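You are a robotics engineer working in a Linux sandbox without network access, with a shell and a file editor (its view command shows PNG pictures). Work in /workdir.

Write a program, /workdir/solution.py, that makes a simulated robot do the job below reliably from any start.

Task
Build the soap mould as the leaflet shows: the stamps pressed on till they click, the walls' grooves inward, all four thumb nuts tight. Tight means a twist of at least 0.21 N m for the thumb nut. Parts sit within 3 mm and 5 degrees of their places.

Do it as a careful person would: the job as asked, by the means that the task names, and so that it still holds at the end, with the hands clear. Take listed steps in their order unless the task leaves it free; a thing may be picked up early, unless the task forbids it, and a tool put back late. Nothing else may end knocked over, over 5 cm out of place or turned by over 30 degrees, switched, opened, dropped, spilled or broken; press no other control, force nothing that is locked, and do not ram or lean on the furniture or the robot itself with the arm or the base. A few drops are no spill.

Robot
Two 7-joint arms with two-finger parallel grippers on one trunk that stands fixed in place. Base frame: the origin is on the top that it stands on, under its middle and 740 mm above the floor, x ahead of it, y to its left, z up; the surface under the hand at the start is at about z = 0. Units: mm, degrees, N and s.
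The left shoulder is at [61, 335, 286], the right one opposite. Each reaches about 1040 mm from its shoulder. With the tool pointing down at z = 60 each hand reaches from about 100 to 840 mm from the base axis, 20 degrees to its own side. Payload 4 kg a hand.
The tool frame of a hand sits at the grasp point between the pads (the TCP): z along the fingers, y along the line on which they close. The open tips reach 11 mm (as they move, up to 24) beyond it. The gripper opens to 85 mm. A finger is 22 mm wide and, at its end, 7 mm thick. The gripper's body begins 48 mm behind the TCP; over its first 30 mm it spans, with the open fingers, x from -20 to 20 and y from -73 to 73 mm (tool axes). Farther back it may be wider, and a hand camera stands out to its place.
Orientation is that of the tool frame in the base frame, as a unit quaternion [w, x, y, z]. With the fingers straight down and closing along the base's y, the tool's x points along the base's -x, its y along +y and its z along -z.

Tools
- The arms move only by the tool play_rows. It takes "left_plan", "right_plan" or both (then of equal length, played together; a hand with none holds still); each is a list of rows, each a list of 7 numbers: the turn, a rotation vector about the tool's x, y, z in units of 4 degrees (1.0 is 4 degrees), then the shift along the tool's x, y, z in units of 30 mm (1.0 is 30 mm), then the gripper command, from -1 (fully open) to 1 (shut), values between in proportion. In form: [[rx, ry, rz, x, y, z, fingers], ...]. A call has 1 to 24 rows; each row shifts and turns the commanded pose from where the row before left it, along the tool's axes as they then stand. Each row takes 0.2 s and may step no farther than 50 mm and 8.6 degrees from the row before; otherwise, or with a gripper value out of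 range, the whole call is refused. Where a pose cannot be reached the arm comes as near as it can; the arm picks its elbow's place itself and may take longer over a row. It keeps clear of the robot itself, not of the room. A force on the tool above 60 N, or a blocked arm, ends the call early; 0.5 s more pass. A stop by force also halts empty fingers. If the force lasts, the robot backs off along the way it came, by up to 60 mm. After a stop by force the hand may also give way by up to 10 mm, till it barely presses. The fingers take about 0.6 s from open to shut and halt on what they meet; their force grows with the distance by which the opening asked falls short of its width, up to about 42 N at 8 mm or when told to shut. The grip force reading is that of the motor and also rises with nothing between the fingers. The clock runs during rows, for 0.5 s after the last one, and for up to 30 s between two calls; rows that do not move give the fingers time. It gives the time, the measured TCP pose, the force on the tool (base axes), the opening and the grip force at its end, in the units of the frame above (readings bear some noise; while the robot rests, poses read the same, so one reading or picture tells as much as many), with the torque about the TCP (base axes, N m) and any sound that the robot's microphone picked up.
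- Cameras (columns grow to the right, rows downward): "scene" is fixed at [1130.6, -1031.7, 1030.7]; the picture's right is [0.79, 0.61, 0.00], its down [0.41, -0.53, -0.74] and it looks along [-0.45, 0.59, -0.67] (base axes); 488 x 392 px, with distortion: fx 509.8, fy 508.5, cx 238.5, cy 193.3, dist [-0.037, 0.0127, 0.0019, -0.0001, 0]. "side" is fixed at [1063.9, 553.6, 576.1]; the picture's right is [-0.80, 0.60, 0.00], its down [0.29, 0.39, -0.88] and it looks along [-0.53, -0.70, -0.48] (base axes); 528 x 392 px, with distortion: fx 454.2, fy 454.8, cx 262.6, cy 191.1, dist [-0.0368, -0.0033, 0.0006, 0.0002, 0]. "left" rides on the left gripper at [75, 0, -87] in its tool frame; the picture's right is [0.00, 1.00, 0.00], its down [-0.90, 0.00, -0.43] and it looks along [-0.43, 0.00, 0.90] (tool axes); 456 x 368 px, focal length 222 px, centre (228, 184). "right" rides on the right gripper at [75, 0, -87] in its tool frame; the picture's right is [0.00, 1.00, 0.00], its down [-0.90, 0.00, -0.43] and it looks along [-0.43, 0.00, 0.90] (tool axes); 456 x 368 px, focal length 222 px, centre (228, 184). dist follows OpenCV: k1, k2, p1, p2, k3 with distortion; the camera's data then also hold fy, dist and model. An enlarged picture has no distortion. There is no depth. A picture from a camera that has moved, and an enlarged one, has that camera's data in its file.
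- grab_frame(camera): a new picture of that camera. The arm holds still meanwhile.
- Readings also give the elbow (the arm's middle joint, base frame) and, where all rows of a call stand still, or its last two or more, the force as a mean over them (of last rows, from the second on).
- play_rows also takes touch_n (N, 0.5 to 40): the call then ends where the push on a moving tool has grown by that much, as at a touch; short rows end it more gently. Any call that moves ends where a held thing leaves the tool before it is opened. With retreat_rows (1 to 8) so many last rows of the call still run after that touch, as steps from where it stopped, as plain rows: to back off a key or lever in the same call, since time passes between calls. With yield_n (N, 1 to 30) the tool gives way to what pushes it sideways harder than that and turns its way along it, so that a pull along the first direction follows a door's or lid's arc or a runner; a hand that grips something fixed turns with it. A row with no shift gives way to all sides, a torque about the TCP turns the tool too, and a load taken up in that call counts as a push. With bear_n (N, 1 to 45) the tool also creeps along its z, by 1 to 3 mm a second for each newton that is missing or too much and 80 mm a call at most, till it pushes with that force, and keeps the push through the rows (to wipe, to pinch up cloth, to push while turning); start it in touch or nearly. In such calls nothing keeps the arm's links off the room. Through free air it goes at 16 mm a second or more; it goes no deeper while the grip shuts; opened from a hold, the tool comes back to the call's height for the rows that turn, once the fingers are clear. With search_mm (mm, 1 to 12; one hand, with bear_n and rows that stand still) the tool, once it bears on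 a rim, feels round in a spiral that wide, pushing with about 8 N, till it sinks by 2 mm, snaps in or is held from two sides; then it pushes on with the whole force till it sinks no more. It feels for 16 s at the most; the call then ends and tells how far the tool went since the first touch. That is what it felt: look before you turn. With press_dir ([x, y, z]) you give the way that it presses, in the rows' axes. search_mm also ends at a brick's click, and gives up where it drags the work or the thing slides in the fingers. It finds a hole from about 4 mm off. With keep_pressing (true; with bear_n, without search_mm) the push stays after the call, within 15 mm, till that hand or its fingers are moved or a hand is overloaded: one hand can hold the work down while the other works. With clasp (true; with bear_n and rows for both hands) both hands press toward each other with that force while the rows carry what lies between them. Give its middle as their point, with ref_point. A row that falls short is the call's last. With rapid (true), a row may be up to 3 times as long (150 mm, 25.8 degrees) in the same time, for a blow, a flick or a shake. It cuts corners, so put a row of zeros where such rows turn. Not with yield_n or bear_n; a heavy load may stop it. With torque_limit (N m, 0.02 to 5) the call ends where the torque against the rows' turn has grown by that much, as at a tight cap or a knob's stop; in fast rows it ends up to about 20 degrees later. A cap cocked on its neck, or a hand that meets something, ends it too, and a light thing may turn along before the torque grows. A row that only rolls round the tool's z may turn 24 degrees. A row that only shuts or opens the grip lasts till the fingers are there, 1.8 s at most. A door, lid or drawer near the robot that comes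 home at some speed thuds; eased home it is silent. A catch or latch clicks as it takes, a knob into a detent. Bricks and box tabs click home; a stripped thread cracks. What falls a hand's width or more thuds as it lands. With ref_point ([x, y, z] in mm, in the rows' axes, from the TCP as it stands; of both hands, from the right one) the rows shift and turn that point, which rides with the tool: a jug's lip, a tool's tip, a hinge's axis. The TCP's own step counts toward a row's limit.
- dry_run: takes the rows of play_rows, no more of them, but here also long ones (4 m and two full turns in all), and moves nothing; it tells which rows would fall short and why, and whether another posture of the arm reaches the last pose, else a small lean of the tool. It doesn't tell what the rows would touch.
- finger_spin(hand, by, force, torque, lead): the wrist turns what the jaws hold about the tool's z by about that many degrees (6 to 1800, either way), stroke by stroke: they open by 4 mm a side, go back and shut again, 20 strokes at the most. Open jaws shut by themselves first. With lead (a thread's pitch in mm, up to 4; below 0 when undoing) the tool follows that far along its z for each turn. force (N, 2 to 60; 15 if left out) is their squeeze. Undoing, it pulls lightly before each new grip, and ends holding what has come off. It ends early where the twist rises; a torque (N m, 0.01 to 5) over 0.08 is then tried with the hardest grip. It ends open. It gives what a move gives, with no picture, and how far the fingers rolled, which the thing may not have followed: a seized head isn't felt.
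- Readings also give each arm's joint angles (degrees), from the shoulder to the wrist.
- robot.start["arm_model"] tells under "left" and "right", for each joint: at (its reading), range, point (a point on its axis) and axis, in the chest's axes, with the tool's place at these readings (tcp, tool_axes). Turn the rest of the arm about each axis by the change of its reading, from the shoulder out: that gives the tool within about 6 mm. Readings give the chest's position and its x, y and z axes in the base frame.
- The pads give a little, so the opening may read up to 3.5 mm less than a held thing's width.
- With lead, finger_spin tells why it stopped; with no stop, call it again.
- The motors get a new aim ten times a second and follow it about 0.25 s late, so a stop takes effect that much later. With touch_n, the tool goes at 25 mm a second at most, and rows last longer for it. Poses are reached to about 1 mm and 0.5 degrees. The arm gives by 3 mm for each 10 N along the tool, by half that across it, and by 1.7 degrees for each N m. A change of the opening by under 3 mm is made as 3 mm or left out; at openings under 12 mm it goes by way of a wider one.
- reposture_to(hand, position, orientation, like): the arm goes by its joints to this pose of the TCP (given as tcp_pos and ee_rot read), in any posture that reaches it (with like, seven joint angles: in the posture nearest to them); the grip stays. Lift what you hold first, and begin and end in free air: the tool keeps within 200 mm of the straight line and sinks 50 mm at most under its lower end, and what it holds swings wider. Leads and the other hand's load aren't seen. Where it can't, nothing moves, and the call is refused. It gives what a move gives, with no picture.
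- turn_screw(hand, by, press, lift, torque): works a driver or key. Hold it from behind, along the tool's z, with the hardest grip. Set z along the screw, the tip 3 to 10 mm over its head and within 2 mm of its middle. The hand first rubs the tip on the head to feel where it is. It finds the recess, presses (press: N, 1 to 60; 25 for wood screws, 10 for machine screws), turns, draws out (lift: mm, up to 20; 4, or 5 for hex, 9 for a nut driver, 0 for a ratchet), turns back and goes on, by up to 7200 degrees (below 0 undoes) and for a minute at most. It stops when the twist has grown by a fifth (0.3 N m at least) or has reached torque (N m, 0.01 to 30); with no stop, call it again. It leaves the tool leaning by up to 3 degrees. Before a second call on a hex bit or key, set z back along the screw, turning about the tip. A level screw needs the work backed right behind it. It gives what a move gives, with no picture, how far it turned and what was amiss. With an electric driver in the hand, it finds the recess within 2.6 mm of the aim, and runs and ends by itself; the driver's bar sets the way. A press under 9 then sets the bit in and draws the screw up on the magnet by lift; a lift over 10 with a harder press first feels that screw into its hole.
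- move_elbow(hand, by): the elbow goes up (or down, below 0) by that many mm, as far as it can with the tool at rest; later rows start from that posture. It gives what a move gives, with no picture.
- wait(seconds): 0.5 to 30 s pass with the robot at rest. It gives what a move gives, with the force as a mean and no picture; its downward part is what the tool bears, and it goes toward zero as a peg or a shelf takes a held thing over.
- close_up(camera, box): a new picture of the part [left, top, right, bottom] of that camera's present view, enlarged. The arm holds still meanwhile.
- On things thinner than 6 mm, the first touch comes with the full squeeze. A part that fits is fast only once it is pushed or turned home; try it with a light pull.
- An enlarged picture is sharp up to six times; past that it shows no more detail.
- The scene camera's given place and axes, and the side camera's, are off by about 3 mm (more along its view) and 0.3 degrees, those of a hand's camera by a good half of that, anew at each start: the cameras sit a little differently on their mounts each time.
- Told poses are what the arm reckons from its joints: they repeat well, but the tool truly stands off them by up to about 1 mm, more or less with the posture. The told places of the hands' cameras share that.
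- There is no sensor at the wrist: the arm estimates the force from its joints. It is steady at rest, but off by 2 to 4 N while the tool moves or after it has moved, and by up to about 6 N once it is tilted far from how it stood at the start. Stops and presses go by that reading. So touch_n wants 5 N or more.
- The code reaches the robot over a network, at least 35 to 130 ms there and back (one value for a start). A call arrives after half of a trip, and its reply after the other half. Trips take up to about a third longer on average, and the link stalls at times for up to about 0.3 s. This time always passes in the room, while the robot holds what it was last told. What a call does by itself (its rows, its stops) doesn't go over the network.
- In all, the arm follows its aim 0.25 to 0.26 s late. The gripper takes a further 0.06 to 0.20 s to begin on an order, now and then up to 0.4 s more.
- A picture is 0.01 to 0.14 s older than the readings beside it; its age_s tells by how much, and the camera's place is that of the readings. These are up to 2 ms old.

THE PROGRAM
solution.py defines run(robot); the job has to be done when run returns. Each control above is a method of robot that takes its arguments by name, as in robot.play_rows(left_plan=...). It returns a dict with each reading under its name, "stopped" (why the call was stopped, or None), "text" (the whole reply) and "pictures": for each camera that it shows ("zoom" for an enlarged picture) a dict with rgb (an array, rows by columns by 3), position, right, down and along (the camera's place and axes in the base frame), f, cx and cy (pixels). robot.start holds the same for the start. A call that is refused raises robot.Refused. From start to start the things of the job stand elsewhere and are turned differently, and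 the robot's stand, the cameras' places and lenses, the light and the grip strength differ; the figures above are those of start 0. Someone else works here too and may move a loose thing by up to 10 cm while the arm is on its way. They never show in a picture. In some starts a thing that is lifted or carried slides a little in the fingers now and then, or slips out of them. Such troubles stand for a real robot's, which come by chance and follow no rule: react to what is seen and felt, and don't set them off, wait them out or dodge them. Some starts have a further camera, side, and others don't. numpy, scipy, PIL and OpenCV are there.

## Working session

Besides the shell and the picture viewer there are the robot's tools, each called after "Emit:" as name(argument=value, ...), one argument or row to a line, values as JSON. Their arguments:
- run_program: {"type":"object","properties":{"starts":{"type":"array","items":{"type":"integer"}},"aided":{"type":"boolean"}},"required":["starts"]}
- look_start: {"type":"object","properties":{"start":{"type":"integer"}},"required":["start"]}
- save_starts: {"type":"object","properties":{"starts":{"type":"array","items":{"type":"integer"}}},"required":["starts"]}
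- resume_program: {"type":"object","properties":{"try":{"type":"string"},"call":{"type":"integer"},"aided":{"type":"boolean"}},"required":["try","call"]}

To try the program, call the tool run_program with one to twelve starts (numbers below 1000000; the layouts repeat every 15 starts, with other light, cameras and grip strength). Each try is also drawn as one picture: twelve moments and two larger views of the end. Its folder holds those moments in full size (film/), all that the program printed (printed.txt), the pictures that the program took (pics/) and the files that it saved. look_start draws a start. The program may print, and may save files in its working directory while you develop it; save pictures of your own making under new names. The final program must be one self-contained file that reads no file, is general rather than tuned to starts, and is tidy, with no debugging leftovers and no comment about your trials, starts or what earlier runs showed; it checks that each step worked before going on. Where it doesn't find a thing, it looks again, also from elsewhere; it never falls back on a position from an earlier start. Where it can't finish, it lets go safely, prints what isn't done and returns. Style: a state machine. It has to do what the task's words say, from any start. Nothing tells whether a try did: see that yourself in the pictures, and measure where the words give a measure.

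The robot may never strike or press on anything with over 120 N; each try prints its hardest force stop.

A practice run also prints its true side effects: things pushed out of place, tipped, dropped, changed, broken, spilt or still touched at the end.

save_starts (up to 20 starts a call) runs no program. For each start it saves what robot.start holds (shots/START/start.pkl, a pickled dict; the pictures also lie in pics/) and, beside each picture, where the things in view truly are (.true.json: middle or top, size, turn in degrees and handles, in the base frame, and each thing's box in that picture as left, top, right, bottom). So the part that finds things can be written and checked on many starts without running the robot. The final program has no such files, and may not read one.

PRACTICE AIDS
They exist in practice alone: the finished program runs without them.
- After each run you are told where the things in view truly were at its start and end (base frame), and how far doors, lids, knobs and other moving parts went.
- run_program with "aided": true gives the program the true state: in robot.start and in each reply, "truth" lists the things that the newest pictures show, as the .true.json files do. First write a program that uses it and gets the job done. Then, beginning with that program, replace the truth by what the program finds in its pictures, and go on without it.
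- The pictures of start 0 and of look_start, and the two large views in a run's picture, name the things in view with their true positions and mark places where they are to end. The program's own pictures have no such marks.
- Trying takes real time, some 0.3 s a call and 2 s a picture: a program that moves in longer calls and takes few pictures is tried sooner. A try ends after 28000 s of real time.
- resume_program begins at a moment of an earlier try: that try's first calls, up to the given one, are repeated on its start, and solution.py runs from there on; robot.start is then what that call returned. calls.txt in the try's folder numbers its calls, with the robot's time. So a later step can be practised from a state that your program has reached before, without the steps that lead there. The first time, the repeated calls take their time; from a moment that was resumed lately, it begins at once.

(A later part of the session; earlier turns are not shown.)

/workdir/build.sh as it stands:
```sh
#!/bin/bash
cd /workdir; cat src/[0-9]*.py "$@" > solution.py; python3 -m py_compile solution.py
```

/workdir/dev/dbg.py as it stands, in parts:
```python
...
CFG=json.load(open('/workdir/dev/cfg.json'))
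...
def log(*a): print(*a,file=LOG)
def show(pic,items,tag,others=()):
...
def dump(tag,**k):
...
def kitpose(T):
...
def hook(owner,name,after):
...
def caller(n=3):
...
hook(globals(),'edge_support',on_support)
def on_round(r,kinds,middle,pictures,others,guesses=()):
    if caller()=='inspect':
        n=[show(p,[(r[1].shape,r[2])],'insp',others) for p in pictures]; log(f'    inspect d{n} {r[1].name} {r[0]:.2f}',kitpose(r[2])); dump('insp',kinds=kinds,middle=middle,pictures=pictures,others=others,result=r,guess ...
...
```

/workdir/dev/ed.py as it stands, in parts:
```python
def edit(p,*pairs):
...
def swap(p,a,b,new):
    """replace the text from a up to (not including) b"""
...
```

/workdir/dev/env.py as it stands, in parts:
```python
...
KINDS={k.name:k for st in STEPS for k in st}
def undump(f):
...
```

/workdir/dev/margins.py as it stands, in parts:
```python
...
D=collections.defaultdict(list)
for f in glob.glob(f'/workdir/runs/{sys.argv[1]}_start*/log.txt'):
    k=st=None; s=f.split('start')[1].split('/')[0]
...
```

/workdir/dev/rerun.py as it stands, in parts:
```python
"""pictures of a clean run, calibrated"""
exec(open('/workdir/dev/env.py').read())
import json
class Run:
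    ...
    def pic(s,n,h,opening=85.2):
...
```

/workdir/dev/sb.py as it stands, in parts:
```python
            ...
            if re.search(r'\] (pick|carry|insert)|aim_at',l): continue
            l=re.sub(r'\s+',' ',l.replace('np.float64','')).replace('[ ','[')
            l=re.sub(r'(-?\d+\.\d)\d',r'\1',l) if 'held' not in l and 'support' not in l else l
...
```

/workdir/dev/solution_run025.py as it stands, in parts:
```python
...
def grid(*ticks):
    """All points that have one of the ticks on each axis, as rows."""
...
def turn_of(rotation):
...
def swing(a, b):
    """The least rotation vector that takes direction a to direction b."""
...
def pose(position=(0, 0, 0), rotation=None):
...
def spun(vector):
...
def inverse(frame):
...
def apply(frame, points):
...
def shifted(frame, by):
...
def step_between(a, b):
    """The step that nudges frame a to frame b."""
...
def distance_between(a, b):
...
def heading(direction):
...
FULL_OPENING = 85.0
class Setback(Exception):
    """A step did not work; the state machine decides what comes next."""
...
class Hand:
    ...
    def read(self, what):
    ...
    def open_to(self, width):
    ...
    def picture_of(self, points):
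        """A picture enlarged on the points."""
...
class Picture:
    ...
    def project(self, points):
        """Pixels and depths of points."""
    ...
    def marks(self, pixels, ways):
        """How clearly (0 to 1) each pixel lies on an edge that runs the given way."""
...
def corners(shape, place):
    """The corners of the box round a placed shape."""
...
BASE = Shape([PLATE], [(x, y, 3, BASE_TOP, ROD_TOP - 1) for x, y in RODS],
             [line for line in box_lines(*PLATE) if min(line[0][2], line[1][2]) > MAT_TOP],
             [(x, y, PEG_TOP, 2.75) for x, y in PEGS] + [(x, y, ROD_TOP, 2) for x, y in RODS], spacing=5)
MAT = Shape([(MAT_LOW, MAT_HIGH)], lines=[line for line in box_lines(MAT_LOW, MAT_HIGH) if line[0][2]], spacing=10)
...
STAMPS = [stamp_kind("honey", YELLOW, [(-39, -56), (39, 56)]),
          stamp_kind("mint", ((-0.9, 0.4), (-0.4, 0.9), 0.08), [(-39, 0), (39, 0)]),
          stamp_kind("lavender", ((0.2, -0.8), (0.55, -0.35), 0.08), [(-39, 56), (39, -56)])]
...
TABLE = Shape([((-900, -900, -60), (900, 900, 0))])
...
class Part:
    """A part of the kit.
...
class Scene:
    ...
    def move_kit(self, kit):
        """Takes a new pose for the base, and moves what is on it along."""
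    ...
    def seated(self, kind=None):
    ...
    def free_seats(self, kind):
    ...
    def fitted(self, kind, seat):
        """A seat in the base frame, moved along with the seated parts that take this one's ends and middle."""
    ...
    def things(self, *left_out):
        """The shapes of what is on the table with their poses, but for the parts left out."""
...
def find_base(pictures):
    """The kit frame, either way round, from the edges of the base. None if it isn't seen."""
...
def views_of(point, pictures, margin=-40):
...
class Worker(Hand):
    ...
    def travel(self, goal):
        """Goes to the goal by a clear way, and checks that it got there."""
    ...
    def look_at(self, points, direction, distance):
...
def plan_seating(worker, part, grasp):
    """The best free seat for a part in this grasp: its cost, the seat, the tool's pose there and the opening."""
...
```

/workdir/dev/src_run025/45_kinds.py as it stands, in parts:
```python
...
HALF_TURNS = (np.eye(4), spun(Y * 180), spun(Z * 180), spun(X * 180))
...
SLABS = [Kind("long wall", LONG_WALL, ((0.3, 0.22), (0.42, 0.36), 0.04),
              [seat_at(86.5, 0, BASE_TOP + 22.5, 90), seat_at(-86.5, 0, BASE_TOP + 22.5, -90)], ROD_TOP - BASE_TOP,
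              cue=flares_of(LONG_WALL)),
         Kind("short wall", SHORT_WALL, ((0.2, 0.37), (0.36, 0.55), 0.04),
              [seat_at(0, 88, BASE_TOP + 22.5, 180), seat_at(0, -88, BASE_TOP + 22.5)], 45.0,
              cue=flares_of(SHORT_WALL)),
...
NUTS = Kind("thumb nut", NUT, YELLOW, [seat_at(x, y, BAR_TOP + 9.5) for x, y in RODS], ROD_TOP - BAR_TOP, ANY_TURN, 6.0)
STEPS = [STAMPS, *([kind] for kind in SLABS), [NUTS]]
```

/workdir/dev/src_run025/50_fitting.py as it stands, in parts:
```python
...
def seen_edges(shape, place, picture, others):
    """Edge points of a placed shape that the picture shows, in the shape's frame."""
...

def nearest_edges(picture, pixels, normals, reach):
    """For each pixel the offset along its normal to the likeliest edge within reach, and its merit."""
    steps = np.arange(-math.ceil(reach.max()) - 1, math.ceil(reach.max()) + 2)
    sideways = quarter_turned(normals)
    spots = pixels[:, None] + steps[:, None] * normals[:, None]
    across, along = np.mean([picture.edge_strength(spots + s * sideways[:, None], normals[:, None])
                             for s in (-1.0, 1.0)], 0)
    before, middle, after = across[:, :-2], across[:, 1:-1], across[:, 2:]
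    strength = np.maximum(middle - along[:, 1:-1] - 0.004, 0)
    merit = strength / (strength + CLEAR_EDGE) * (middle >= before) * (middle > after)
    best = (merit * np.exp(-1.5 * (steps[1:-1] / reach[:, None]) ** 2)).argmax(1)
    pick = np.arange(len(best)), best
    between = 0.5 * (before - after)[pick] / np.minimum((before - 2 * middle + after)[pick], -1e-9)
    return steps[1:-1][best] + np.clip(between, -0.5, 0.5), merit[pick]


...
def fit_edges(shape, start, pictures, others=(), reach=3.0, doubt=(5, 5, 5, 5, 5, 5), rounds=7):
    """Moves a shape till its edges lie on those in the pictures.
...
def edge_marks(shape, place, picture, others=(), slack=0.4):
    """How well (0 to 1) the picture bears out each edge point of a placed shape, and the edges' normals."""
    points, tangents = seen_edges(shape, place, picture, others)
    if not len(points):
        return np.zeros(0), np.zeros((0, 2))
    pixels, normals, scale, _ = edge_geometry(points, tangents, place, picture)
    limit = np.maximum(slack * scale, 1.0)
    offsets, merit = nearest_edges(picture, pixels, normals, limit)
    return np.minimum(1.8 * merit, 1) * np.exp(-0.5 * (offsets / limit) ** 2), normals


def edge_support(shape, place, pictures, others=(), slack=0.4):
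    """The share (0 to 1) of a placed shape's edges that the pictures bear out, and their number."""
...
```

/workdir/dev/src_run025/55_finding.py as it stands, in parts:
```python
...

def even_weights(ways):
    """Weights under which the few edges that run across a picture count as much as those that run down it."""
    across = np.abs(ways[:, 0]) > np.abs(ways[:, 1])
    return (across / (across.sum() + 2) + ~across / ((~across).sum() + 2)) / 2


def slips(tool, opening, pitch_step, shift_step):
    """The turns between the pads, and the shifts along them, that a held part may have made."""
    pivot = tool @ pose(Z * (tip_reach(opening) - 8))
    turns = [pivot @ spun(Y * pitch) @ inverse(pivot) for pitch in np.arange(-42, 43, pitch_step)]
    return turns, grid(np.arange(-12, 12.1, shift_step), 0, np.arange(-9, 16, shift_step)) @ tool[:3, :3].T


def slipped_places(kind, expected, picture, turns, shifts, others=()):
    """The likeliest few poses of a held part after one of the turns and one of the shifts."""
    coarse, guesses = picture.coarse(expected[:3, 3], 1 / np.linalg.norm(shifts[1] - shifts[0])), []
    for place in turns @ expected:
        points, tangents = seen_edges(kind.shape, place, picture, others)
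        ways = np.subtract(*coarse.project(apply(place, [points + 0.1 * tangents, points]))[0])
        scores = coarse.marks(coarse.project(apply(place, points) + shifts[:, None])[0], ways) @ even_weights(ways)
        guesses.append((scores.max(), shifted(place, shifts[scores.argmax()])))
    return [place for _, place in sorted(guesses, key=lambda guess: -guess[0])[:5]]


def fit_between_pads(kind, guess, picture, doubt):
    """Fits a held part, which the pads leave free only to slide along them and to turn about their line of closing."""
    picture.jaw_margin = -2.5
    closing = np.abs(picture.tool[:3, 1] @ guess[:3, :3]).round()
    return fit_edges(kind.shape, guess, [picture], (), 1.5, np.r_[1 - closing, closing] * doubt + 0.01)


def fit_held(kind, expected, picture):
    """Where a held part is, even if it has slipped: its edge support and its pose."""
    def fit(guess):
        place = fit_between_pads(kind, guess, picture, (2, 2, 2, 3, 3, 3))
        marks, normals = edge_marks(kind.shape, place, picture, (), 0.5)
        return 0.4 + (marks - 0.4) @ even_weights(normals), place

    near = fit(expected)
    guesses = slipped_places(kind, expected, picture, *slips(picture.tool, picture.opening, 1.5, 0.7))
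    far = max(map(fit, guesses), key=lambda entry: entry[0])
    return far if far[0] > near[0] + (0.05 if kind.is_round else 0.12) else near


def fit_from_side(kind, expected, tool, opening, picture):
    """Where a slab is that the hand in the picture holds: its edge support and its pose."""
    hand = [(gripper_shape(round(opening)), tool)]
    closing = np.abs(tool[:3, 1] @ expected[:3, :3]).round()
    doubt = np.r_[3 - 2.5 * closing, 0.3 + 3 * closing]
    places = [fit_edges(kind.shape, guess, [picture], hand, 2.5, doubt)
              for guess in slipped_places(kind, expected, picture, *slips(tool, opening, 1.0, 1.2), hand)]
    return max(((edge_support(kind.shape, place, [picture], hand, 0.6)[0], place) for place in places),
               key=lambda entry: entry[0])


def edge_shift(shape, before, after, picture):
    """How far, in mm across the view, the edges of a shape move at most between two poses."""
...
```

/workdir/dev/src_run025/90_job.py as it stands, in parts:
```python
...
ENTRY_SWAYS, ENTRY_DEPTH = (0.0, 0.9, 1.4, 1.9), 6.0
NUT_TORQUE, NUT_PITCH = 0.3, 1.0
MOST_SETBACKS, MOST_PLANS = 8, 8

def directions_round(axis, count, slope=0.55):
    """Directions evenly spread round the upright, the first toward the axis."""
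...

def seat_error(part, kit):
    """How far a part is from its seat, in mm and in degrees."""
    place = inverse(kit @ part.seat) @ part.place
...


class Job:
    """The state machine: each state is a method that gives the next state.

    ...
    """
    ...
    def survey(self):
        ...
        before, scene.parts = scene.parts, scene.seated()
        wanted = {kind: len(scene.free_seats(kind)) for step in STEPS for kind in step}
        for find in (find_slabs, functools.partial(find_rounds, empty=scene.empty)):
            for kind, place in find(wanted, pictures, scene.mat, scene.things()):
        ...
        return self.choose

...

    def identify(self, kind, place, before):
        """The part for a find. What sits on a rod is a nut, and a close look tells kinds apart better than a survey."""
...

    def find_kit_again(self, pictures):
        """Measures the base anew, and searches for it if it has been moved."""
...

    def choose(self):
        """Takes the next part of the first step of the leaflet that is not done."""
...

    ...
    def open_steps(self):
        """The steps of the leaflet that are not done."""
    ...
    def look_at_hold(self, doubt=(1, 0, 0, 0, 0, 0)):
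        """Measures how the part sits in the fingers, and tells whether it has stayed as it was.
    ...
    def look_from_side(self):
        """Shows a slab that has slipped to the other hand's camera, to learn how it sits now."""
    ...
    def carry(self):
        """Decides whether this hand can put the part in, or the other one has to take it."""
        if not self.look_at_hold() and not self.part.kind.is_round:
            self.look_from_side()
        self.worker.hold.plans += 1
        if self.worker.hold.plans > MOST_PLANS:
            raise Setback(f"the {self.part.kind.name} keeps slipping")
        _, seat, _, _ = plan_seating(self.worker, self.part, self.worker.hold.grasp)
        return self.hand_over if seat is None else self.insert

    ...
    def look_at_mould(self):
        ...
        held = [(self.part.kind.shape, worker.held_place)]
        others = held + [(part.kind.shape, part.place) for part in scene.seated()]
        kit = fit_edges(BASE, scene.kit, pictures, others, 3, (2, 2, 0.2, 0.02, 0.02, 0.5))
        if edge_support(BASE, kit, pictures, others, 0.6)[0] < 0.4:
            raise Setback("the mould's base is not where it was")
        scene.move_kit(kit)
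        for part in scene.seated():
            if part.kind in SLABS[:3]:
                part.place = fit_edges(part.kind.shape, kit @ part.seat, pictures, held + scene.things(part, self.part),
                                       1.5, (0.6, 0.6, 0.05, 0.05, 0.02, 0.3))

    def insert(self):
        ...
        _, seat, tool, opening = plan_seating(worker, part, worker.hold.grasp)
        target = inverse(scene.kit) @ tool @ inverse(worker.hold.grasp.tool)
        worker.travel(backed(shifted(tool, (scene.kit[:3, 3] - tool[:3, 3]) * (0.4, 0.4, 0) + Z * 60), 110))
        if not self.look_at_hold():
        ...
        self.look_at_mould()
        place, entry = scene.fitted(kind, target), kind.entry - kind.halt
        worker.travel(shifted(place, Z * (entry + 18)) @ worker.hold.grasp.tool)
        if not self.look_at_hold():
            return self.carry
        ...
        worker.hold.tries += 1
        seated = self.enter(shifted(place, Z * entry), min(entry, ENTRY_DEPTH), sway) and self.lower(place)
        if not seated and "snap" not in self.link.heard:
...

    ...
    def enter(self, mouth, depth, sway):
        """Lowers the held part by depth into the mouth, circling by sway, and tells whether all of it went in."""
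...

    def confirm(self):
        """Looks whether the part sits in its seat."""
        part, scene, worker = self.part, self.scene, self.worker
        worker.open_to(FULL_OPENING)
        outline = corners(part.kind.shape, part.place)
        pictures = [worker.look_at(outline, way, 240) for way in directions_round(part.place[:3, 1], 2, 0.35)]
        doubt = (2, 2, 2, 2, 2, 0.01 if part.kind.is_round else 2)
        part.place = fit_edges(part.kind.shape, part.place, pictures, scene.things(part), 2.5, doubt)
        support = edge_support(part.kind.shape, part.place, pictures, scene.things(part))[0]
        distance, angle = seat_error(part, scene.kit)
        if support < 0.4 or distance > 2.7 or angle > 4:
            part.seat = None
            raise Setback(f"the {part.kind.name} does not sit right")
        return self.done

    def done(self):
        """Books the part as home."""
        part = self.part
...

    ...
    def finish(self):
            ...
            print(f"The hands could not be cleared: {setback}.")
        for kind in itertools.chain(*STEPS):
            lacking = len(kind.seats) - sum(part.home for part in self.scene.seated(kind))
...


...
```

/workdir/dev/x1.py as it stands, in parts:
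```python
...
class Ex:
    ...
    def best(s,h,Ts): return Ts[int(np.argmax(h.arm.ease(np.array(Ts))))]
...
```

View /workdir/v/a.png

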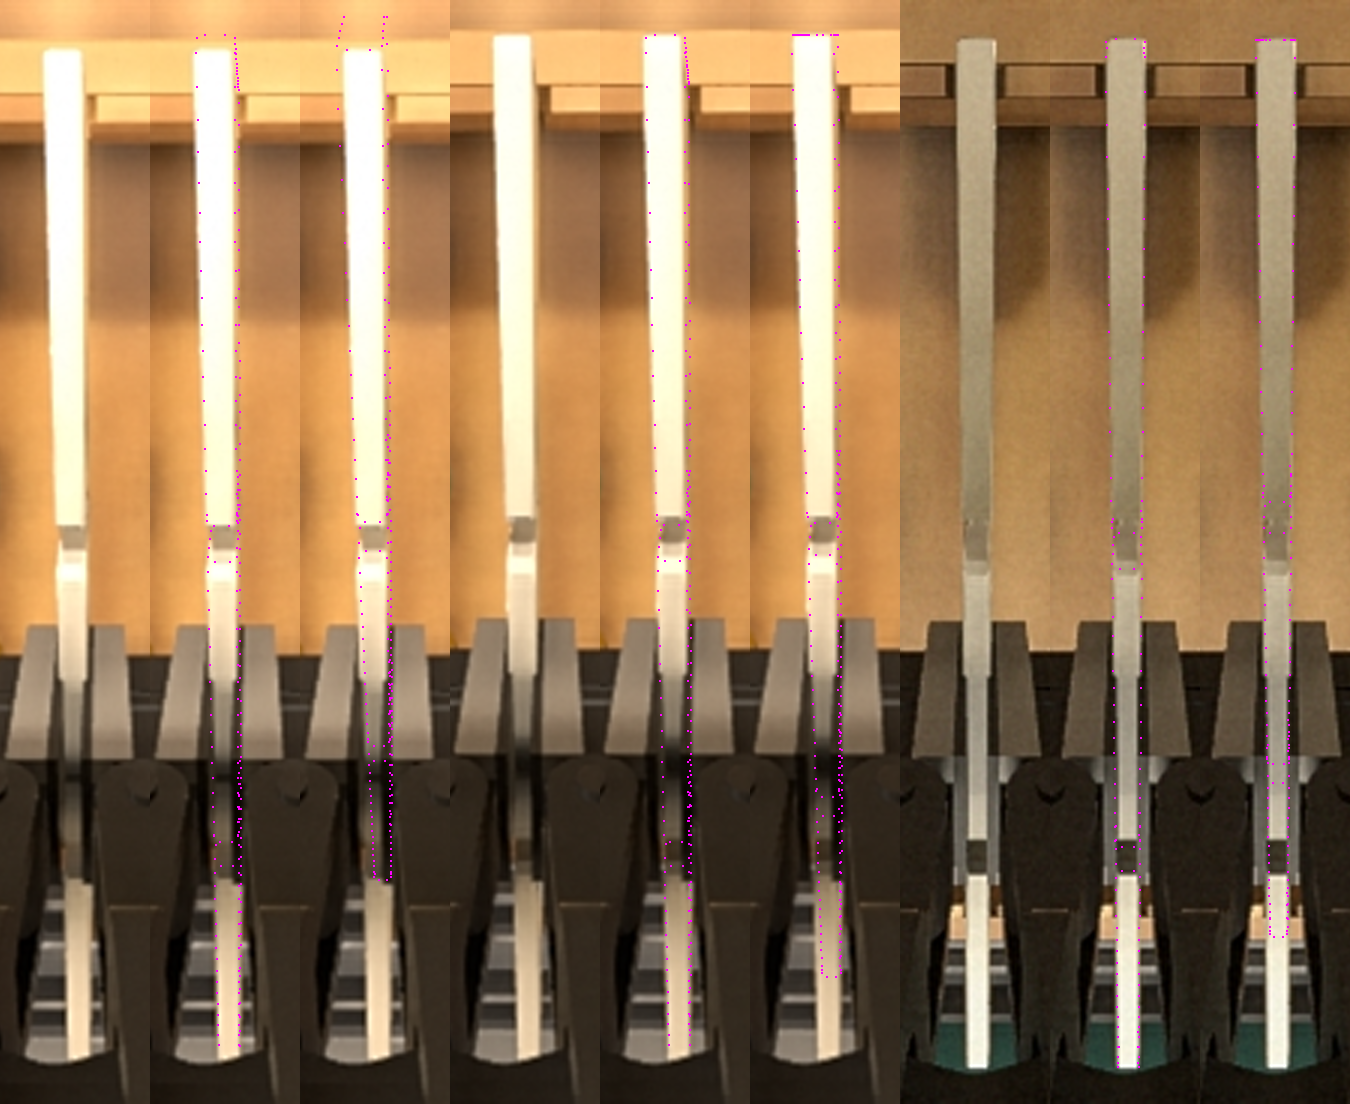

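```bash
cd /workdir; cat > /tmp/t3.py <<'E'
from dev.ed import *
P='src/55_finding.py'
swap(P,'def even_weights','def slips','''def even_weights(ways):
    """Weights for edge points by the length that they show.

    The few edges that run across the picture count as much as all those that run down it.
    """
    lengths = np.linalg.norm(ways, axis=1)
    lengths /= lengths.max(initial=1e-9)
    across = np.abs(ways[:, 0]) > np.abs(ways[:, 1])
    return sum(share / (share.sum() + 2) for share in (lengths * across, lengths * ~across)) / 2


def likeliest_places(shape, places, shifts, pictures, others=()):
    """The likeliest few of the poses of a shape, each moved by that of the shifts which suits it best."""
    scores = np.zeros((len(places), len(shifts)))
    for picture in pictures:
        coarse = picture.coarse(np.mean(places, 0)[:3, 3], 1 / np.linalg.norm(shifts[1] - shifts[0]))
        for place, score in zip(places, scores):
            points, tangents = seen_edges(shape, place, picture, others)
            ways = edge_ways(points, tangents, place, coarse)
            score += coarse.marks(coarse.project(apply(place, points) + shifts[:, None])[0], ways) @ even_weights(ways)
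    return [shifted(places[index], shifts[scores[index].argmax()]) for index in np.argsort(-scores.max(1))[:5]]


def best_fit(shape, guesses, pictures, others, doubt, slack):
    """The edge support and pose of the best of the fits that start from the guesses."""
    places = [fit_edges(shape, guess, pictures, others, reach, doubt) for guess in guesses for reach in (1.2, 2.5)]
    return max(((edge_support(shape, place, pictures, others, slack)[0], place) for place in places),
               key=lambda fit: fit[0])


def fit_in_seat(kind, seat, pictures, others):
    """Where a part is that lies within a few mm of this pose: its edge support and its pose."""
    leans = [seat @ spun(X * roll) for roll in (-3, 0, 3)]
    guesses = likeliest_places(kind.shape, leans, grid(*[np.linspace(-4.2, 4.2, 13)] * 3), pictures, others)
    return best_fit(kind.shape, [seat, *guesses], pictures, others, (2, 2, 2, 2, 2, 0.01 if kind.is_round else 2), 0.4)


''')
swap(P,'def slipped_places','def fit_between_pads','')
edit(P,('''        marks, normals = edge_marks(kind.shape, place, picture, (), 0.5)
        return 0.4 + (marks - 0.4) @ even_weights(normals), place
''','''        marks, ways = edge_marks(kind.shape, place, picture, (), 0.5)
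        return 0.4 + (marks - 0.4) @ even_weights(ways), place
'''),
('''slipped_places(kind, expected, picture, *slips(picture.tool, picture.opening, 1.5, 0.7))''','''likeliest_places(kind.shape, *slips(expected, picture.tool, picture.opening, 1.5, 0.7), [picture])'''),
('''def slips(tool, opening, pitch_step, shift_step):
    """The turns between the pads, and the shifts along them, that a held part may have made."""
''','''def slips(place, tool, opening, pitch_step, shift_step):
    """The poses to which a held part may have turned between the pads, and the shifts that it may have made."""
'''),
('''    turns = [pivot @ spun(Y * pitch) @ inverse(pivot) for pitch in np.arange(-42, 43, pitch_step)]
    return turns,''','''    places = [pivot @ spun(Y * pitch) @ inverse(pivot) @ place for pitch in np.arange(-42, 43, pitch_step)]
    return places,'''),
('''    doubt = np.r_[3 - 2.5 * closing, 0.3 + 3 * closing]
    places = [fit_edges(kind.shape, guess, [picture], hand, 2.5, doubt)
              for guess in slipped_places(kind, expected, picture, *slips(tool, opening, 1.0, 1.2), hand)]
    return max(((edge_support(kind.shape, place, [picture], hand, 0.6)[0], place) for place in places),
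               key=lambda entry: entry[0])
''','''    guesses = likeliest_places(kind.shape, *slips(expected, tool, opening, 1.0, 1.2), [picture], hand)
    return best_fit(kind.shape, guesses, [picture], hand, np.r_[3 - 2.5 * closing, 0.3 + 3 * closing], 0.6)
'''))
edit('src/50_fitting.py',
('''def nearest_edges(''','''def edge_ways(points, tangents, place, picture):
    """Which way, and how far, a short piece of the edge at each point runs in the picture."""
    return np.subtract(*picture.project(apply(place, [points + 0.1 * tangents, points]))[0])


def nearest_edges('''),
('''of a placed shape, and the edges' normals."""''','''of a placed shape, and the edges' ways."""'''),
('''    return np.minimum(1.8 * merit, 1) * np.exp(-0.5 * (offsets / limit) ** 2), normals
''','''    marks = np.minimum(1.8 * merit, 1) * np.exp(-0.5 * (offsets / limit) ** 2)
    return marks, edge_ways(points, tangents, place, picture)
'''))
E
python3 /tmp/t3.py; ./build.sh; cat > dev/a9.py <<'E'
"""a9.py HALF: refit all dumped held pictures; prints changed verdicts"""
exec(open('/workdir/dev/env.py').read())
import re,collections
fs=sorted(glob.glob('/workdir/runs/02[34]_start*/p*_held.pkl'))[int(sys.argv[1])::2]; C=collections.Counter(); lo=[]
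for f in fs:
    d=undump(f); k,e,p=d['kind'],d['expected'],d['picture']
    if k in STAMPS and '023' in f: continue
    s,T=fit_held(k,e,p); new=edge_shift(k.shape,e,T,p); old=edge_shift(k.shape,e,d['result'][1],p)
    n=int(re.search(r'p(\d+)_',f).group(1)); L=open(f.rsplit('/',1)[0]+'/log.txt').read()
    side=[m.group(2) for m in re.finditer(r'SIDE d(\d+) [\d.]+ (\[.*\])',L) if 0<int(m.group(1))-n<=2]
    a,b=old>2.6 or d['result'][0]<.4,new>2.6 or s<.4; C[a,b]+=1; lo.append(round(s,2))
    if a!=b or (a and not k.is_round): print(f[14:-9].replace('_start',' '),k.name[:8],'old %.2f %.1f new %.2f %.1f'%(d['result'][0],old,s,new),[np.array(x[1:-1].split(),float)[[0,2,4]].tolist() for x in side] or '')
print(len(fs),dict(C),sorted(lo)[:6])
E
(timeout 550 python3 -u dev/a9.py 0 > /tmp/a0.txt 2>&1 &  timeout 550 python3 -u dev/a9.py 1 > /tmp/a1.txt 2>&1; wait); cat /tmp/a0.txt /tmp/a1.txt | sort | sed 's/np.float64//g; s/np.//g' | cut -c1-220
```

```text
023 51/p118 long div old 0.82 8.3 new 0.72 1.1 
023 55/p122 long div old 0.79 12.5 new 0.65 1.1 [[-0.0, 0.4, -0.6]]
023 55/p123 long div old 0.79 12.6 new 0.66 1.2 [[-0.0, 0.4, -0.6]]
024 60/p120 long div old 0.61 17.6 new 0.64 15.0 
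024 60/p125 long div old 0.61 3.3 new 0.65 3.3 [[-1.5, 0.7, 0.2]]
024 60/p126 long div old 0.62 3.2 new 0.65 3.3 [[-1.5, 0.7, 0.2]]
024 60/p131 long div old 0.62 18.1 new 0.66 18.0 
024 60/p135 long div old 0.67 8.2 new 0.64 0.7 [[-0.0, 0.1, -0.0]]
024 60/p136 long div old 0.66 9.0 new 0.56 0.9 [[-0.0, 0.1, -0.0]]
024 66/p095 short wa old 0.87 3.1 new 0.85 3.1 [[-0.3, 5.5, -0.9]]
024 66/p096 short wa old 0.87 3.0 new 0.85 3.0 [[-0.3, 5.5, -0.9]]
024 67/p117 long div old 0.77 2.5 new 0.78 16.2 
024 68/p071 long wal old 0.60 2.8 new 0.63 2.8 
024 68/p073 long wal old 0.65 3.8 new 0.66 3.8 [[0.6, 5.1, -0.2]]
024 68/p074 long wal old 0.65 3.7 new 0.67 3.7 [[0.6, 5.1, -0.2]]
024 68/p129 short wa old 0.79 3.7 new 0.79 3.7 [[-0.9, 12.5, -1.1]]
024 68/p130 short wa old 0.68 3.5 new 0.71 3.5 [[-0.9, 12.5, -1.1]]
024 69/p095 long wal old 0.54 3.5 new 0.56 3.5 [[-0.3, 0.6, -0.0]]
024 71/p099 long wal old 0.53 2.6 new 0.55 2.6 [[0.7, -0.5, 0.1]]
024 72/p114 long div old 0.74 21.8 new 0.72 2.7 [[-1.0, 0.9, 0.5]]
024 72/p115 long div old 0.74 3.0 new 0.72 2.7 [[-1.0, 0.9, 0.5]]
024 72/p120 long div old 0.74 19.2 new 0.63 0.6 
024 73/p112 long wal old 0.76 3.2 new 0.64 0.3 [[2.6, -1.6, 0.0]]
024 73/p152 long div old 0.81 14.7 new 0.66 0.6 
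104 {(False_, False_): 87, (True_, False_): 6, (True_, True_): 6, (False_, True_): 1} [(0.53), (0.54), (0.54), (0.55), (0.55), (0.55)]
105 {(False_, False_): 88, (True_, False_): 2, (True_, True_): 9} [(0.5), (0.52), (0.55), (0.55), (0.56), (0.56)]
```

```bash
cd /workdir; cat > /tmp/t4.py <<'E'
from dev.ed import *
P='src/90_job.py'
swap(P,'def seat_error','class Job','''def sits_in(kind, place, seat):
    """Whether a part at this place is down in the seat, within the play that it has there."""
    place = inverse(seat) @ place
    turned = swing(Z, place[:3, 2]) if kind.is_round else turn_of(place[:3, :3])
    return np.linalg.norm(place[:3, 3] / SEAT_PLAY) < 1 and np.linalg.norm(turned) < SEAT_TURN


''')
edit(P,('NUT_TORQUE, NUT_PITCH =','SEAT_PLAY, SEAT_TURN = (3.5, 3.5, 2.7), 5.0\nNUT_TORQUE, NUT_PITCH ='),
('''        wanted = {kind: len(scene.free_seats(kind)) for step in STEPS for kind in step}
''','''        self.search_seats(pictures)
        wanted = {kind: len(kind.seats) - sum(part.kind is kind for part in scene.parts) for kind in KINDS}
'''),
('''        for kind in itertools.chain(*STEPS):''','''        for kind in KINDS:'''),
('''    def identify(self''','''    def search_seats(self, pictures):
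        """Looks for slabs in the free seats of the present step: one that left the fingers may have fallen in."""
        scene, kind = self.scene, self.open_steps()[0][0]
        for seat in scene.free_seats(kind) if kind in SLABS else ():
            views = views_of(apply(scene.kit, seat[:3, 3]), pictures)
            support, place = fit_in_seat(kind, scene.kit @ seat, views, scene.things())
            if support > 0.5:
                scene.parts.append(Part(kind, place, seat if sits_in(kind, place, scene.kit @ seat) else None))

    def identify(self'''),
('''        if not self.look_at_hold() and not self.part.kind.is_round:
            self.look_from_side()
        self.worker.hold.plans += 1
        if self.worker.hold.plans > MOST_PLANS:
            raise Setback(f"the {self.part.kind.name} keeps slipping")
        _, seat, _, _ = plan_seating(self.worker, self.part, self.worker.hold.grasp)
''','''        hold = self.worker.hold
        if (not self.look_at_hold() or hold.tries > 1) and not self.part.kind.is_round:
            self.look_from_side()
        hold.plans += 1
        if hold.plans > MOST_PLANS:
            raise Setback(f"the {self.part.kind.name} keeps slipping")
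        _, seat, _, _ = plan_seating(self.worker, self.part, hold.grasp)
'''),
('MOST_SETBACKS, MOST_PLANS = 8, 8','MOST_SETBACKS, MOST_PLANS = 8, 12'))
swap(P,'    def confirm(self):','    def done(self)','''    def confirm(self):
        """Looks whether the part sits in its seat: from two sides, and from two more if that leaves a doubt."""
        part, scene, worker = self.part, self.scene, self.worker
        worker.open_to(FULL_OPENING)
        outline, pictures, overviews = corners(part.kind.shape, part.place), [], []
        for axis in (part.place[:3, 1], part.place[:3, 0] + part.place[:3, 1]):
            for way in directions_round(axis, 2, 0.35):
                pictures.append(worker.look_at(outline, way, 240))
                overviews.append(worker.picture_of(corners(BASE, scene.kit)))
            self.measure_kit(overviews)
            support, part.place = fit_in_seat(part.kind, scene.kit @ part.seat, pictures, scene.things(part))
            if support > 0.5 and sits_in(part.kind, part.place, scene.kit @ part.seat):
                return self.done
        part.seat = None
        raise Setback(f"the {part.kind.name} does not sit right")

''')
swap(P,'    def find_kit_again','    def choose','''    def measure_kit(self, pictures, held=()):
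        """Follows the base, which creeps a little as parts go on. Tells whether the pictures show it there."""
        others = [*held, *((part.kind.shape, part.place) for part in self.scene.seated())]
        support, kit = best_fit(BASE, [self.scene.kit], pictures, others, (2, 2, 0.2, 0.02, 0.02, 0.5), 0.7)
        if support > 0.43:
            self.scene.move_kit(kit)
        return support > 0.43

    def find_kit_again(self, pictures):
        """Measures the base anew, and searches for it if it has been moved."""
        if not self.measure_kit(pictures):
            kit = find_base(views_of(self.scene.kit[:3, 3], pictures))
            if kit is None:
                raise Setback("the mould's base is not in sight")
            self.scene.move_kit(max(kit @ HALF_TURNS[::2], key=lambda way: way[:3, 0] @ self.scene.kit[:3, 0]))

''')
edit(P,('''        others = held + [(part.kind.shape, part.place) for part in scene.seated()]
        kit = fit_edges(BASE, scene.kit, pictures, others, 3, (2, 2, 0.2, 0.02, 0.02, 0.5))
        if edge_support(BASE, kit, pictures, others, 0.6)[0] < 0.4:
            raise Setback("the mould's base is not where it was")
        scene.move_kit(kit)
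''','''        if not self.measure_kit(pictures, held):
            raise Setback("the mould's base is not where it was")
'''),
('''                part.place = fit_edges(part.kind.shape, kit @ part.seat, pictures, held + scene.things(part, self.part),
                                       1.5, (0.6, 0.6, 0.05, 0.05, 0.02, 0.3))
''','''                part.place = fit_edges(part.kind.shape, scene.kit @ part.seat, pictures,
                                       held + scene.things(part, self.part), 1.5, (0.6, 0.6, 0.05, 0.05, 0.02, 0.3))
'''))
edit('src/45_kinds.py',('STEPS = [STAMPS, *([kind] for kind in SLABS), [NUTS]]\n','STEPS = [STAMPS, *([kind] for kind in SLABS), [NUTS]]\nKINDS = [kind for step in STEPS for kind in step]\n'))
E
python3 /tmp/t4.py; grep -ln "KINDS" dev/*.py | grep -v solution_run | xargs sed -i 's/\bKINDS\b/KIND/g'; ./build.sh; cat > /tmp/c1.py <<'E'
exec(open('/workdir/dev/rerun.py').read())
R=Run('025_start77'); kit=R.mat
ins=lambda kit:[(k.shape,kit@s) for k in (*STAMPS,*SLABS[:2]) for s in k.seats]
def mk(kit,ps,tag):
    s,K=best_fit(BASE,[kit],ps,ins(kit),(2,2,.2,.02,.02,.5),.7); print(tag,round(s,2),K[:3,3],round(heading(K[:3,0]),2)); return K
for n in (334,372,409,444,476): kit=mk(kit,[R.pic(n,'right',12)],n)
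ps=[R.pic(n,'right') for n in (488,490)]; k=SLABS[2]
oth=lambda kit:[(TABLE,R.mat),(MAT,R.mat),(BASE,kit)]+ins(kit)
t=time.time(); s,F=fit_in_seat(k,kit@k.seats[0],ps,oth(kit)); print(s,step_between(kit@k.seats[0],F),sits_in(k,F,kit@k.seats[0]),time.time()-t)
for sw in SLABS[1].seats: s,F=fit_in_seat(SLABS[1],kit@sw,ps,oth(kit)[:-2]); print('short',s,apply(inverse(kit),F[:3,3]))
A=[R.pic(n,'right') for n in (499,501,503,506,508,510,512,514)]; B=[R.pic(n,'left') for n in (518,520,522,524,526,528,532,534)]
mk(kit,A,'right'); mk(kit,B,'left'); kit=mk(kit,A+B,'both')
for k in SLABS[2:]:
  for st in k.seats:
    t=time.time(); v=views_of(apply(kit,st[:3,3]),A+B); s,F=fit_in_seat(k,kit@st,v,oth(kit)); print(k.name,len(v),round(s,2),step_between(kit@st,F),round(time.time()-t,1))
E
timeout 300 python3 -u /tmp/c1.py
```

```text
334 0.75 [487.06   7.32   0.12] -0.81
372 0.65 [487.46   7.28   0.14] -0.8
409 0.77 [487.17   7.13   0.03] -0.79
444 0.71 [487.21   7.21   0.16] -0.81
476 0.69 [487.01   7.18   0.16] -0.79
0.8018784955421546 [-2.23 -2.23  0.37  0.09  0.01  0.09] True 0.34624266624450684
short 0.7022349188723098 [ 1.12 87.   54.78]
short 0.594619826517198 [  1.36 -89.14  55.03]
right 0.81 [487.48   7.02   0.23] -0.84
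left 0.87 [487.09   7.87   0.22] -0.69
both 0.77 [487.39   7.24   0.15] -0.78
long divider 4 0.7 [-2.38 -0.57 -0.26  4.53  0.16  0.1 ] 0.7
cross divider 5 0.18 [2.04 2.76 4.56 4.41 1.17 0.05] 0.7
cross divider 4 0.15 [2.82 0.71 3.77 2.66 0.28 0.65] 0.7
clamp bar 5 0.39 [ 4.22 -3.34  9.35  4.03  0.4   0.05] 0.7
clamp bar 4 0.36 [ 1.08  4.83 -5.32  1.9  -0.47 -0.03] 0.7
```

```bash
cd /workdir; cat > dev/offs.py <<'E'
import glob,re,collections,sys,numpy as np
S={'long wall':(86.5,0),'short wall':(0,88),'long divider':(0,0),'cross divider':(0,28),'clamp bar':(0,108),'thumb nut':(89,108)}
D=collections.defaultdict(list)
for f in glob.glob(f'/workdir/runs/{sys.argv[1]}_start*/log.txt'):
    k=None
    for l in open(f):
        m=re.match(r'\[.*\] confirm (.*) (left|right)',l)
        if m: k=m.group(1)
        m=re.search(r'confirm d.* support ([\d.]+)\S* \[(.*?)\] tilt (\d+)',l)
        if m:
            p=np.array(m.group(2).split(),float)[:2]; D[k].append(p-np.sign(p)*S[k])
for k,v in D.items():
    v=np.array(v); n=np.sort(np.linalg.norm(v,axis=1)); print(k,len(v),'mean',v.mean(0).round(2),'sd',v.std(0).round(2),'worst',n[-6:].round(1))
E
python3 dev/offs.py '02[34]'
```

```text
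long wall 46 mean [ 0.03 -0.28] sd [0.37 0.54] worst [0.9 0.9 1.  1.1 1.3 1.5]
short wall 46 mean [ 0.14 -0.05] sd [0.7  0.62] worst [1.4 1.5 1.6 1.7 1.8 2.1]
long divider 23 mean [ 0.08 -0.23] sd [0.65 1.11] worst [1.7 1.7 1.8 1.9 1.9 2.4]
cross divider 46 mean [-0.07 -0.15] sd [0.84 0.63] worst [1.5 1.6 1.7 1.7 1.9 2.3]
clamp bar 45 mean [ 0.14 -0.04] sd [0.49 0.46] worst [0.9 0.9 1.  1.1 1.3 1.4]
thumb nut 96 mean [ 0.2 -0.1] sd [0.48 0.34] worst [1.2 1.2 1.2 1.3 1.6 1.8]
```

```bash
cd /workdir; cat > /tmp/t5.py <<'E'
from dev.ed import *
P='src/90_job.py'
swap(P,'    def search_seats','    def identify','''    def search_seats(self, pictures, before):
        """Looks for slabs in the free seats of the present step: one that left the fingers may have fallen in.

        One that was known to be there before has been found to sit badly, and counts as loose.
        """
        scene, kind = self.scene, self.open_steps()[0][0]
        for seat in scene.free_seats(kind) if kind in SLABS else ():
            views = views_of(apply(scene.kit, seat[:3, 3]), pictures)
            support, place = fit_in_seat(kind, scene.kit @ seat, views, scene.things())
            if support > 0.55:
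                known = any(part.kind is kind and distance_between(part.place, place) < 6 for part in before)
                scene.parts.append(Part(kind, place, None if known else seat))

''')
edit(P,('self.search_seats(pictures)','self.search_seats(pictures, before)'),
('''        target = inverse(scene.kit) @ tool @ inverse(worker.hold.grasp.tool)
''','''        target = inverse(scene.kit) @ tool @ inverse(worker.hold.grasp.tool)
'''),
('''        place, entry = scene.fitted(kind, target), kind.entry - kind.halt
        worker.travel(shifted(place, Z * (entry + 18)) @ worker.hold.grasp.tool)
''','''        place, entry = scene.kit @ target, kind.entry - kind.halt
        mouth = shifted(scene.fitted(kind, target), Z * entry)
        worker.travel(shifted(mouth, Z * 18) @ worker.hold.grasp.tool)
'''),
('self.enter(shifted(place, Z * entry), min','self.enter(mouth, min'))
edit('src/55_finding.py',('for roll in (-3, 0, 3)]','for roll in (-1.5, 0, 1.5)]'),
('''    return best_fit(kind.shape, [seat, *guesses], pictures, others, (2, 2, 2, 2, 2, 0.01 if kind.is_round else 2), 0.4)
''','''    doubt = (2, 2, 2, 2, 2, 0.01) if kind.is_round else (2, 2, 2, 0.5, 2, 2)
    return best_fit(kind.shape, [seat, *guesses], pictures, others, doubt, 0.4)
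'''))
edit('dev/dbg.py',("def on_round(","""def on_best(r,shape,guesses,pictures,others,doubt,slack):
    c=caller(4)
    if c in('look_at_mould','confirm','search_seats','find_kit_again'):
        if shape is BASE and c=='confirm': c='kit'
        n=[show(p,[(shape,r[1])],c,others) for p in pictures[:2 if c in('search_seats','find_kit_again') else 4]]; log(f'    {c} d{n} support {r[0]:.2f}/0',kitpose(r[1]))
        if CFG.get('dump') and r[0]<0.7 and c!='find_kit_again': dump(c,shape=shape,place=r[1],pictures=pictures,others=others)
hook(globals(),'best_fit',on_best)
def on_round("""))
E
python3 /tmp/t5.py; ./build.sh; timeout 300 python3 -u /tmp/c1.py | tail -11;  cat > /tmp/c3.py <<'E'
exec(open('/workdir/dev/env.py').read())
import collections
D=collections.defaultdict(list)
for f in sorted(glob.glob('/workdir/runs/02[234]_start*/p*_survey.pkl')):
    if 'p001' in f and '024' not in f: continue
    d=undump(f); known=[tuple(x) for x in d['known']]; kit=[p for s,p in known if s is BASE][0]; W={k:v for k,v in d['wanted']}
    k=next((k for k in SLABS if W[k]),None)
    if k is None: k=SLABS[-1]
    for kk in SLABS[max(SLABS.index(k)-1,0):SLABS.index(k)+1]:
      for st in kk.seats:
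        there=[i for i,(s,p) in enumerate(known) if s is kk.shape and distance_between(p,kit@st)<5]
        if kk is not k and not there: continue
        s,F=fit_in_seat(kk,kit@st,views_of(apply(kit,st[:3,3]),d['pictures']),[x for i,x in enumerate(known) if i not in there]); D[kk.name,bool(there)].append(round(float(s),2))
for k in sorted(D): print(k,len(D[k]),sorted(D[k],reverse=not k[1])[:6])
E
timeout 500 python3 -u /tmp/c3.py
```

```text
0.8026889732134016 [-2.23 -2.29  0.37 -0.15  0.01  0.08] True 0.4021737575531006
short 0.7024015036432514 [ 1.1  87.01 54.74]
short 0.5912083365337871 [  1.36 -89.17  54.94]
right 0.81 [487.48   7.02   0.23] -0.84
left 0.87 [487.09   7.87   0.22] -0.69
both 0.77 [487.39   7.24   0.15] -0.78
long divider 4 0.68 [-2.48 -2.3  -0.36 -0.13  0.22  0.11] 0.7
cross divider 5 0.15 [ 3.65 -0.75  2.67  1.47 -0.42 -0.24] 0.7
cross divider 4 0.14 [2.76 0.4  3.78 1.56 0.41 0.58] 0.6
clamp bar 5 0.32 [-2.83 -3.51 -3.08  1.55  0.72  0.95] 0.7
clamp bar 4 0.35 [ 1.04  4.71 -4.95  0.1  -0.29  0.02] 0.7
('clamp bar', False) 10 [0.47, 0.45, 0.4, 0.39, 0.38, 0.37]
('clamp bar', True) 42 [0.67, 0.67, 0.7, 0.7, 0.77, 0.77]
('cross divider', False) 24 [0.24, 0.24, 0.22, 0.22, 0.22, 0.22]
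('cross divider', True) 62 [0.75, 0.76, 0.77, 0.77, 0.77, 0.78]
('long divider', False) 7 [0.24, 0.22, 0.2, 0.19, 0.18, 0.17]
('long divider', True) 17 [0.66, 0.68, 0.71, 0.71, 0.71, 0.72]
('long wall', False) 76 [0.75, 0.34, 0.34, 0.32, 0.32, 0.3]
('long wall', True) 12 [0.64, 0.7, 0.75, 0.8, 0.81, 0.81]
('short wall', False) 6 [0.14, 0.12, 0.1, 0.1, 0.09, 0.09]
('short wall', True) 18 [0.7, 0.75, 0.76, 0.76, 0.77, 0.78]
```

```bash
cd /workdir && ls && wc -l src/*.py && ./build.sh && python3 dev/unused.py; awk 'length>120' src/*.py; cat /tmp/c3.py | head -80
```

```text
__pycache__
build.sh
dev
mont.py
pics
runs
shots
solution.py
src
start0
v
    18 src/00_head.py
   132 src/10_geometry.py
   197 src/20_arm.py
   148 src/30_picture.py
   215 src/40_shapes.py
    59 src/45_kinds.py
   130 src/50_fitting.py
    91 src/52_scene.py
   442 src/55_finding.py
    83 src/60_grasps.py
   188 src/70_worker.py
   162 src/80_planning.py
   524 src/90_job.py
  2389 total
unused local likeliest_places score
unused local likeliest_places score
no doc: ['pose', 'slab_grasps', 'call', '__init__', '__init__', '__init__', '__init__', '__init__', 'refined', 'go_to_vantage', 'onward_cost', 'surcharge', 'surcharge', '__init__']
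long: [('round_spots', 35), ('plan_pick', 36), ('solve', 29), ('hand_over', 30)]
exec(open('/workdir/dev/env.py').read())
import collections
D=collections.defaultdict(list)
for f in sorted(glob.glob('/workdir/runs/02[234]_start*/p*_survey.pkl')):
    if 'p001' in f and '024' not in f: continue
    d=undump(f); known=[tuple(x) for x in d['known']]; kit=[p for s,p in known if s is BASE][0]; W={k:v for k,v in d['wanted']}
    k=next((k for k in SLABS if W[k]),None)
    if k is None: k=SLABS[-1]
    for kk in SLABS[max(SLABS.index(k)-1,0):SLABS.index(k)+1]:
      for st in kk.seats:
        there=[i for i,(s,p) in enumerate(known) if s is kk.shape and distance_between(p,kit@st)<5]
        if kk is not k and not there: continue
        s,F=fit_in_seat(kk,kit@st,views_of(apply(kit,st[:3,3]),d['pictures']),[x for i,x in enumerate(known) if i not in there]); D[kk.name,bool(there)].append(round(float(s),2))
for k in sorted(D): print(k,len(D[k]),sorted(D[k],reverse=not k[1])[:6])
```

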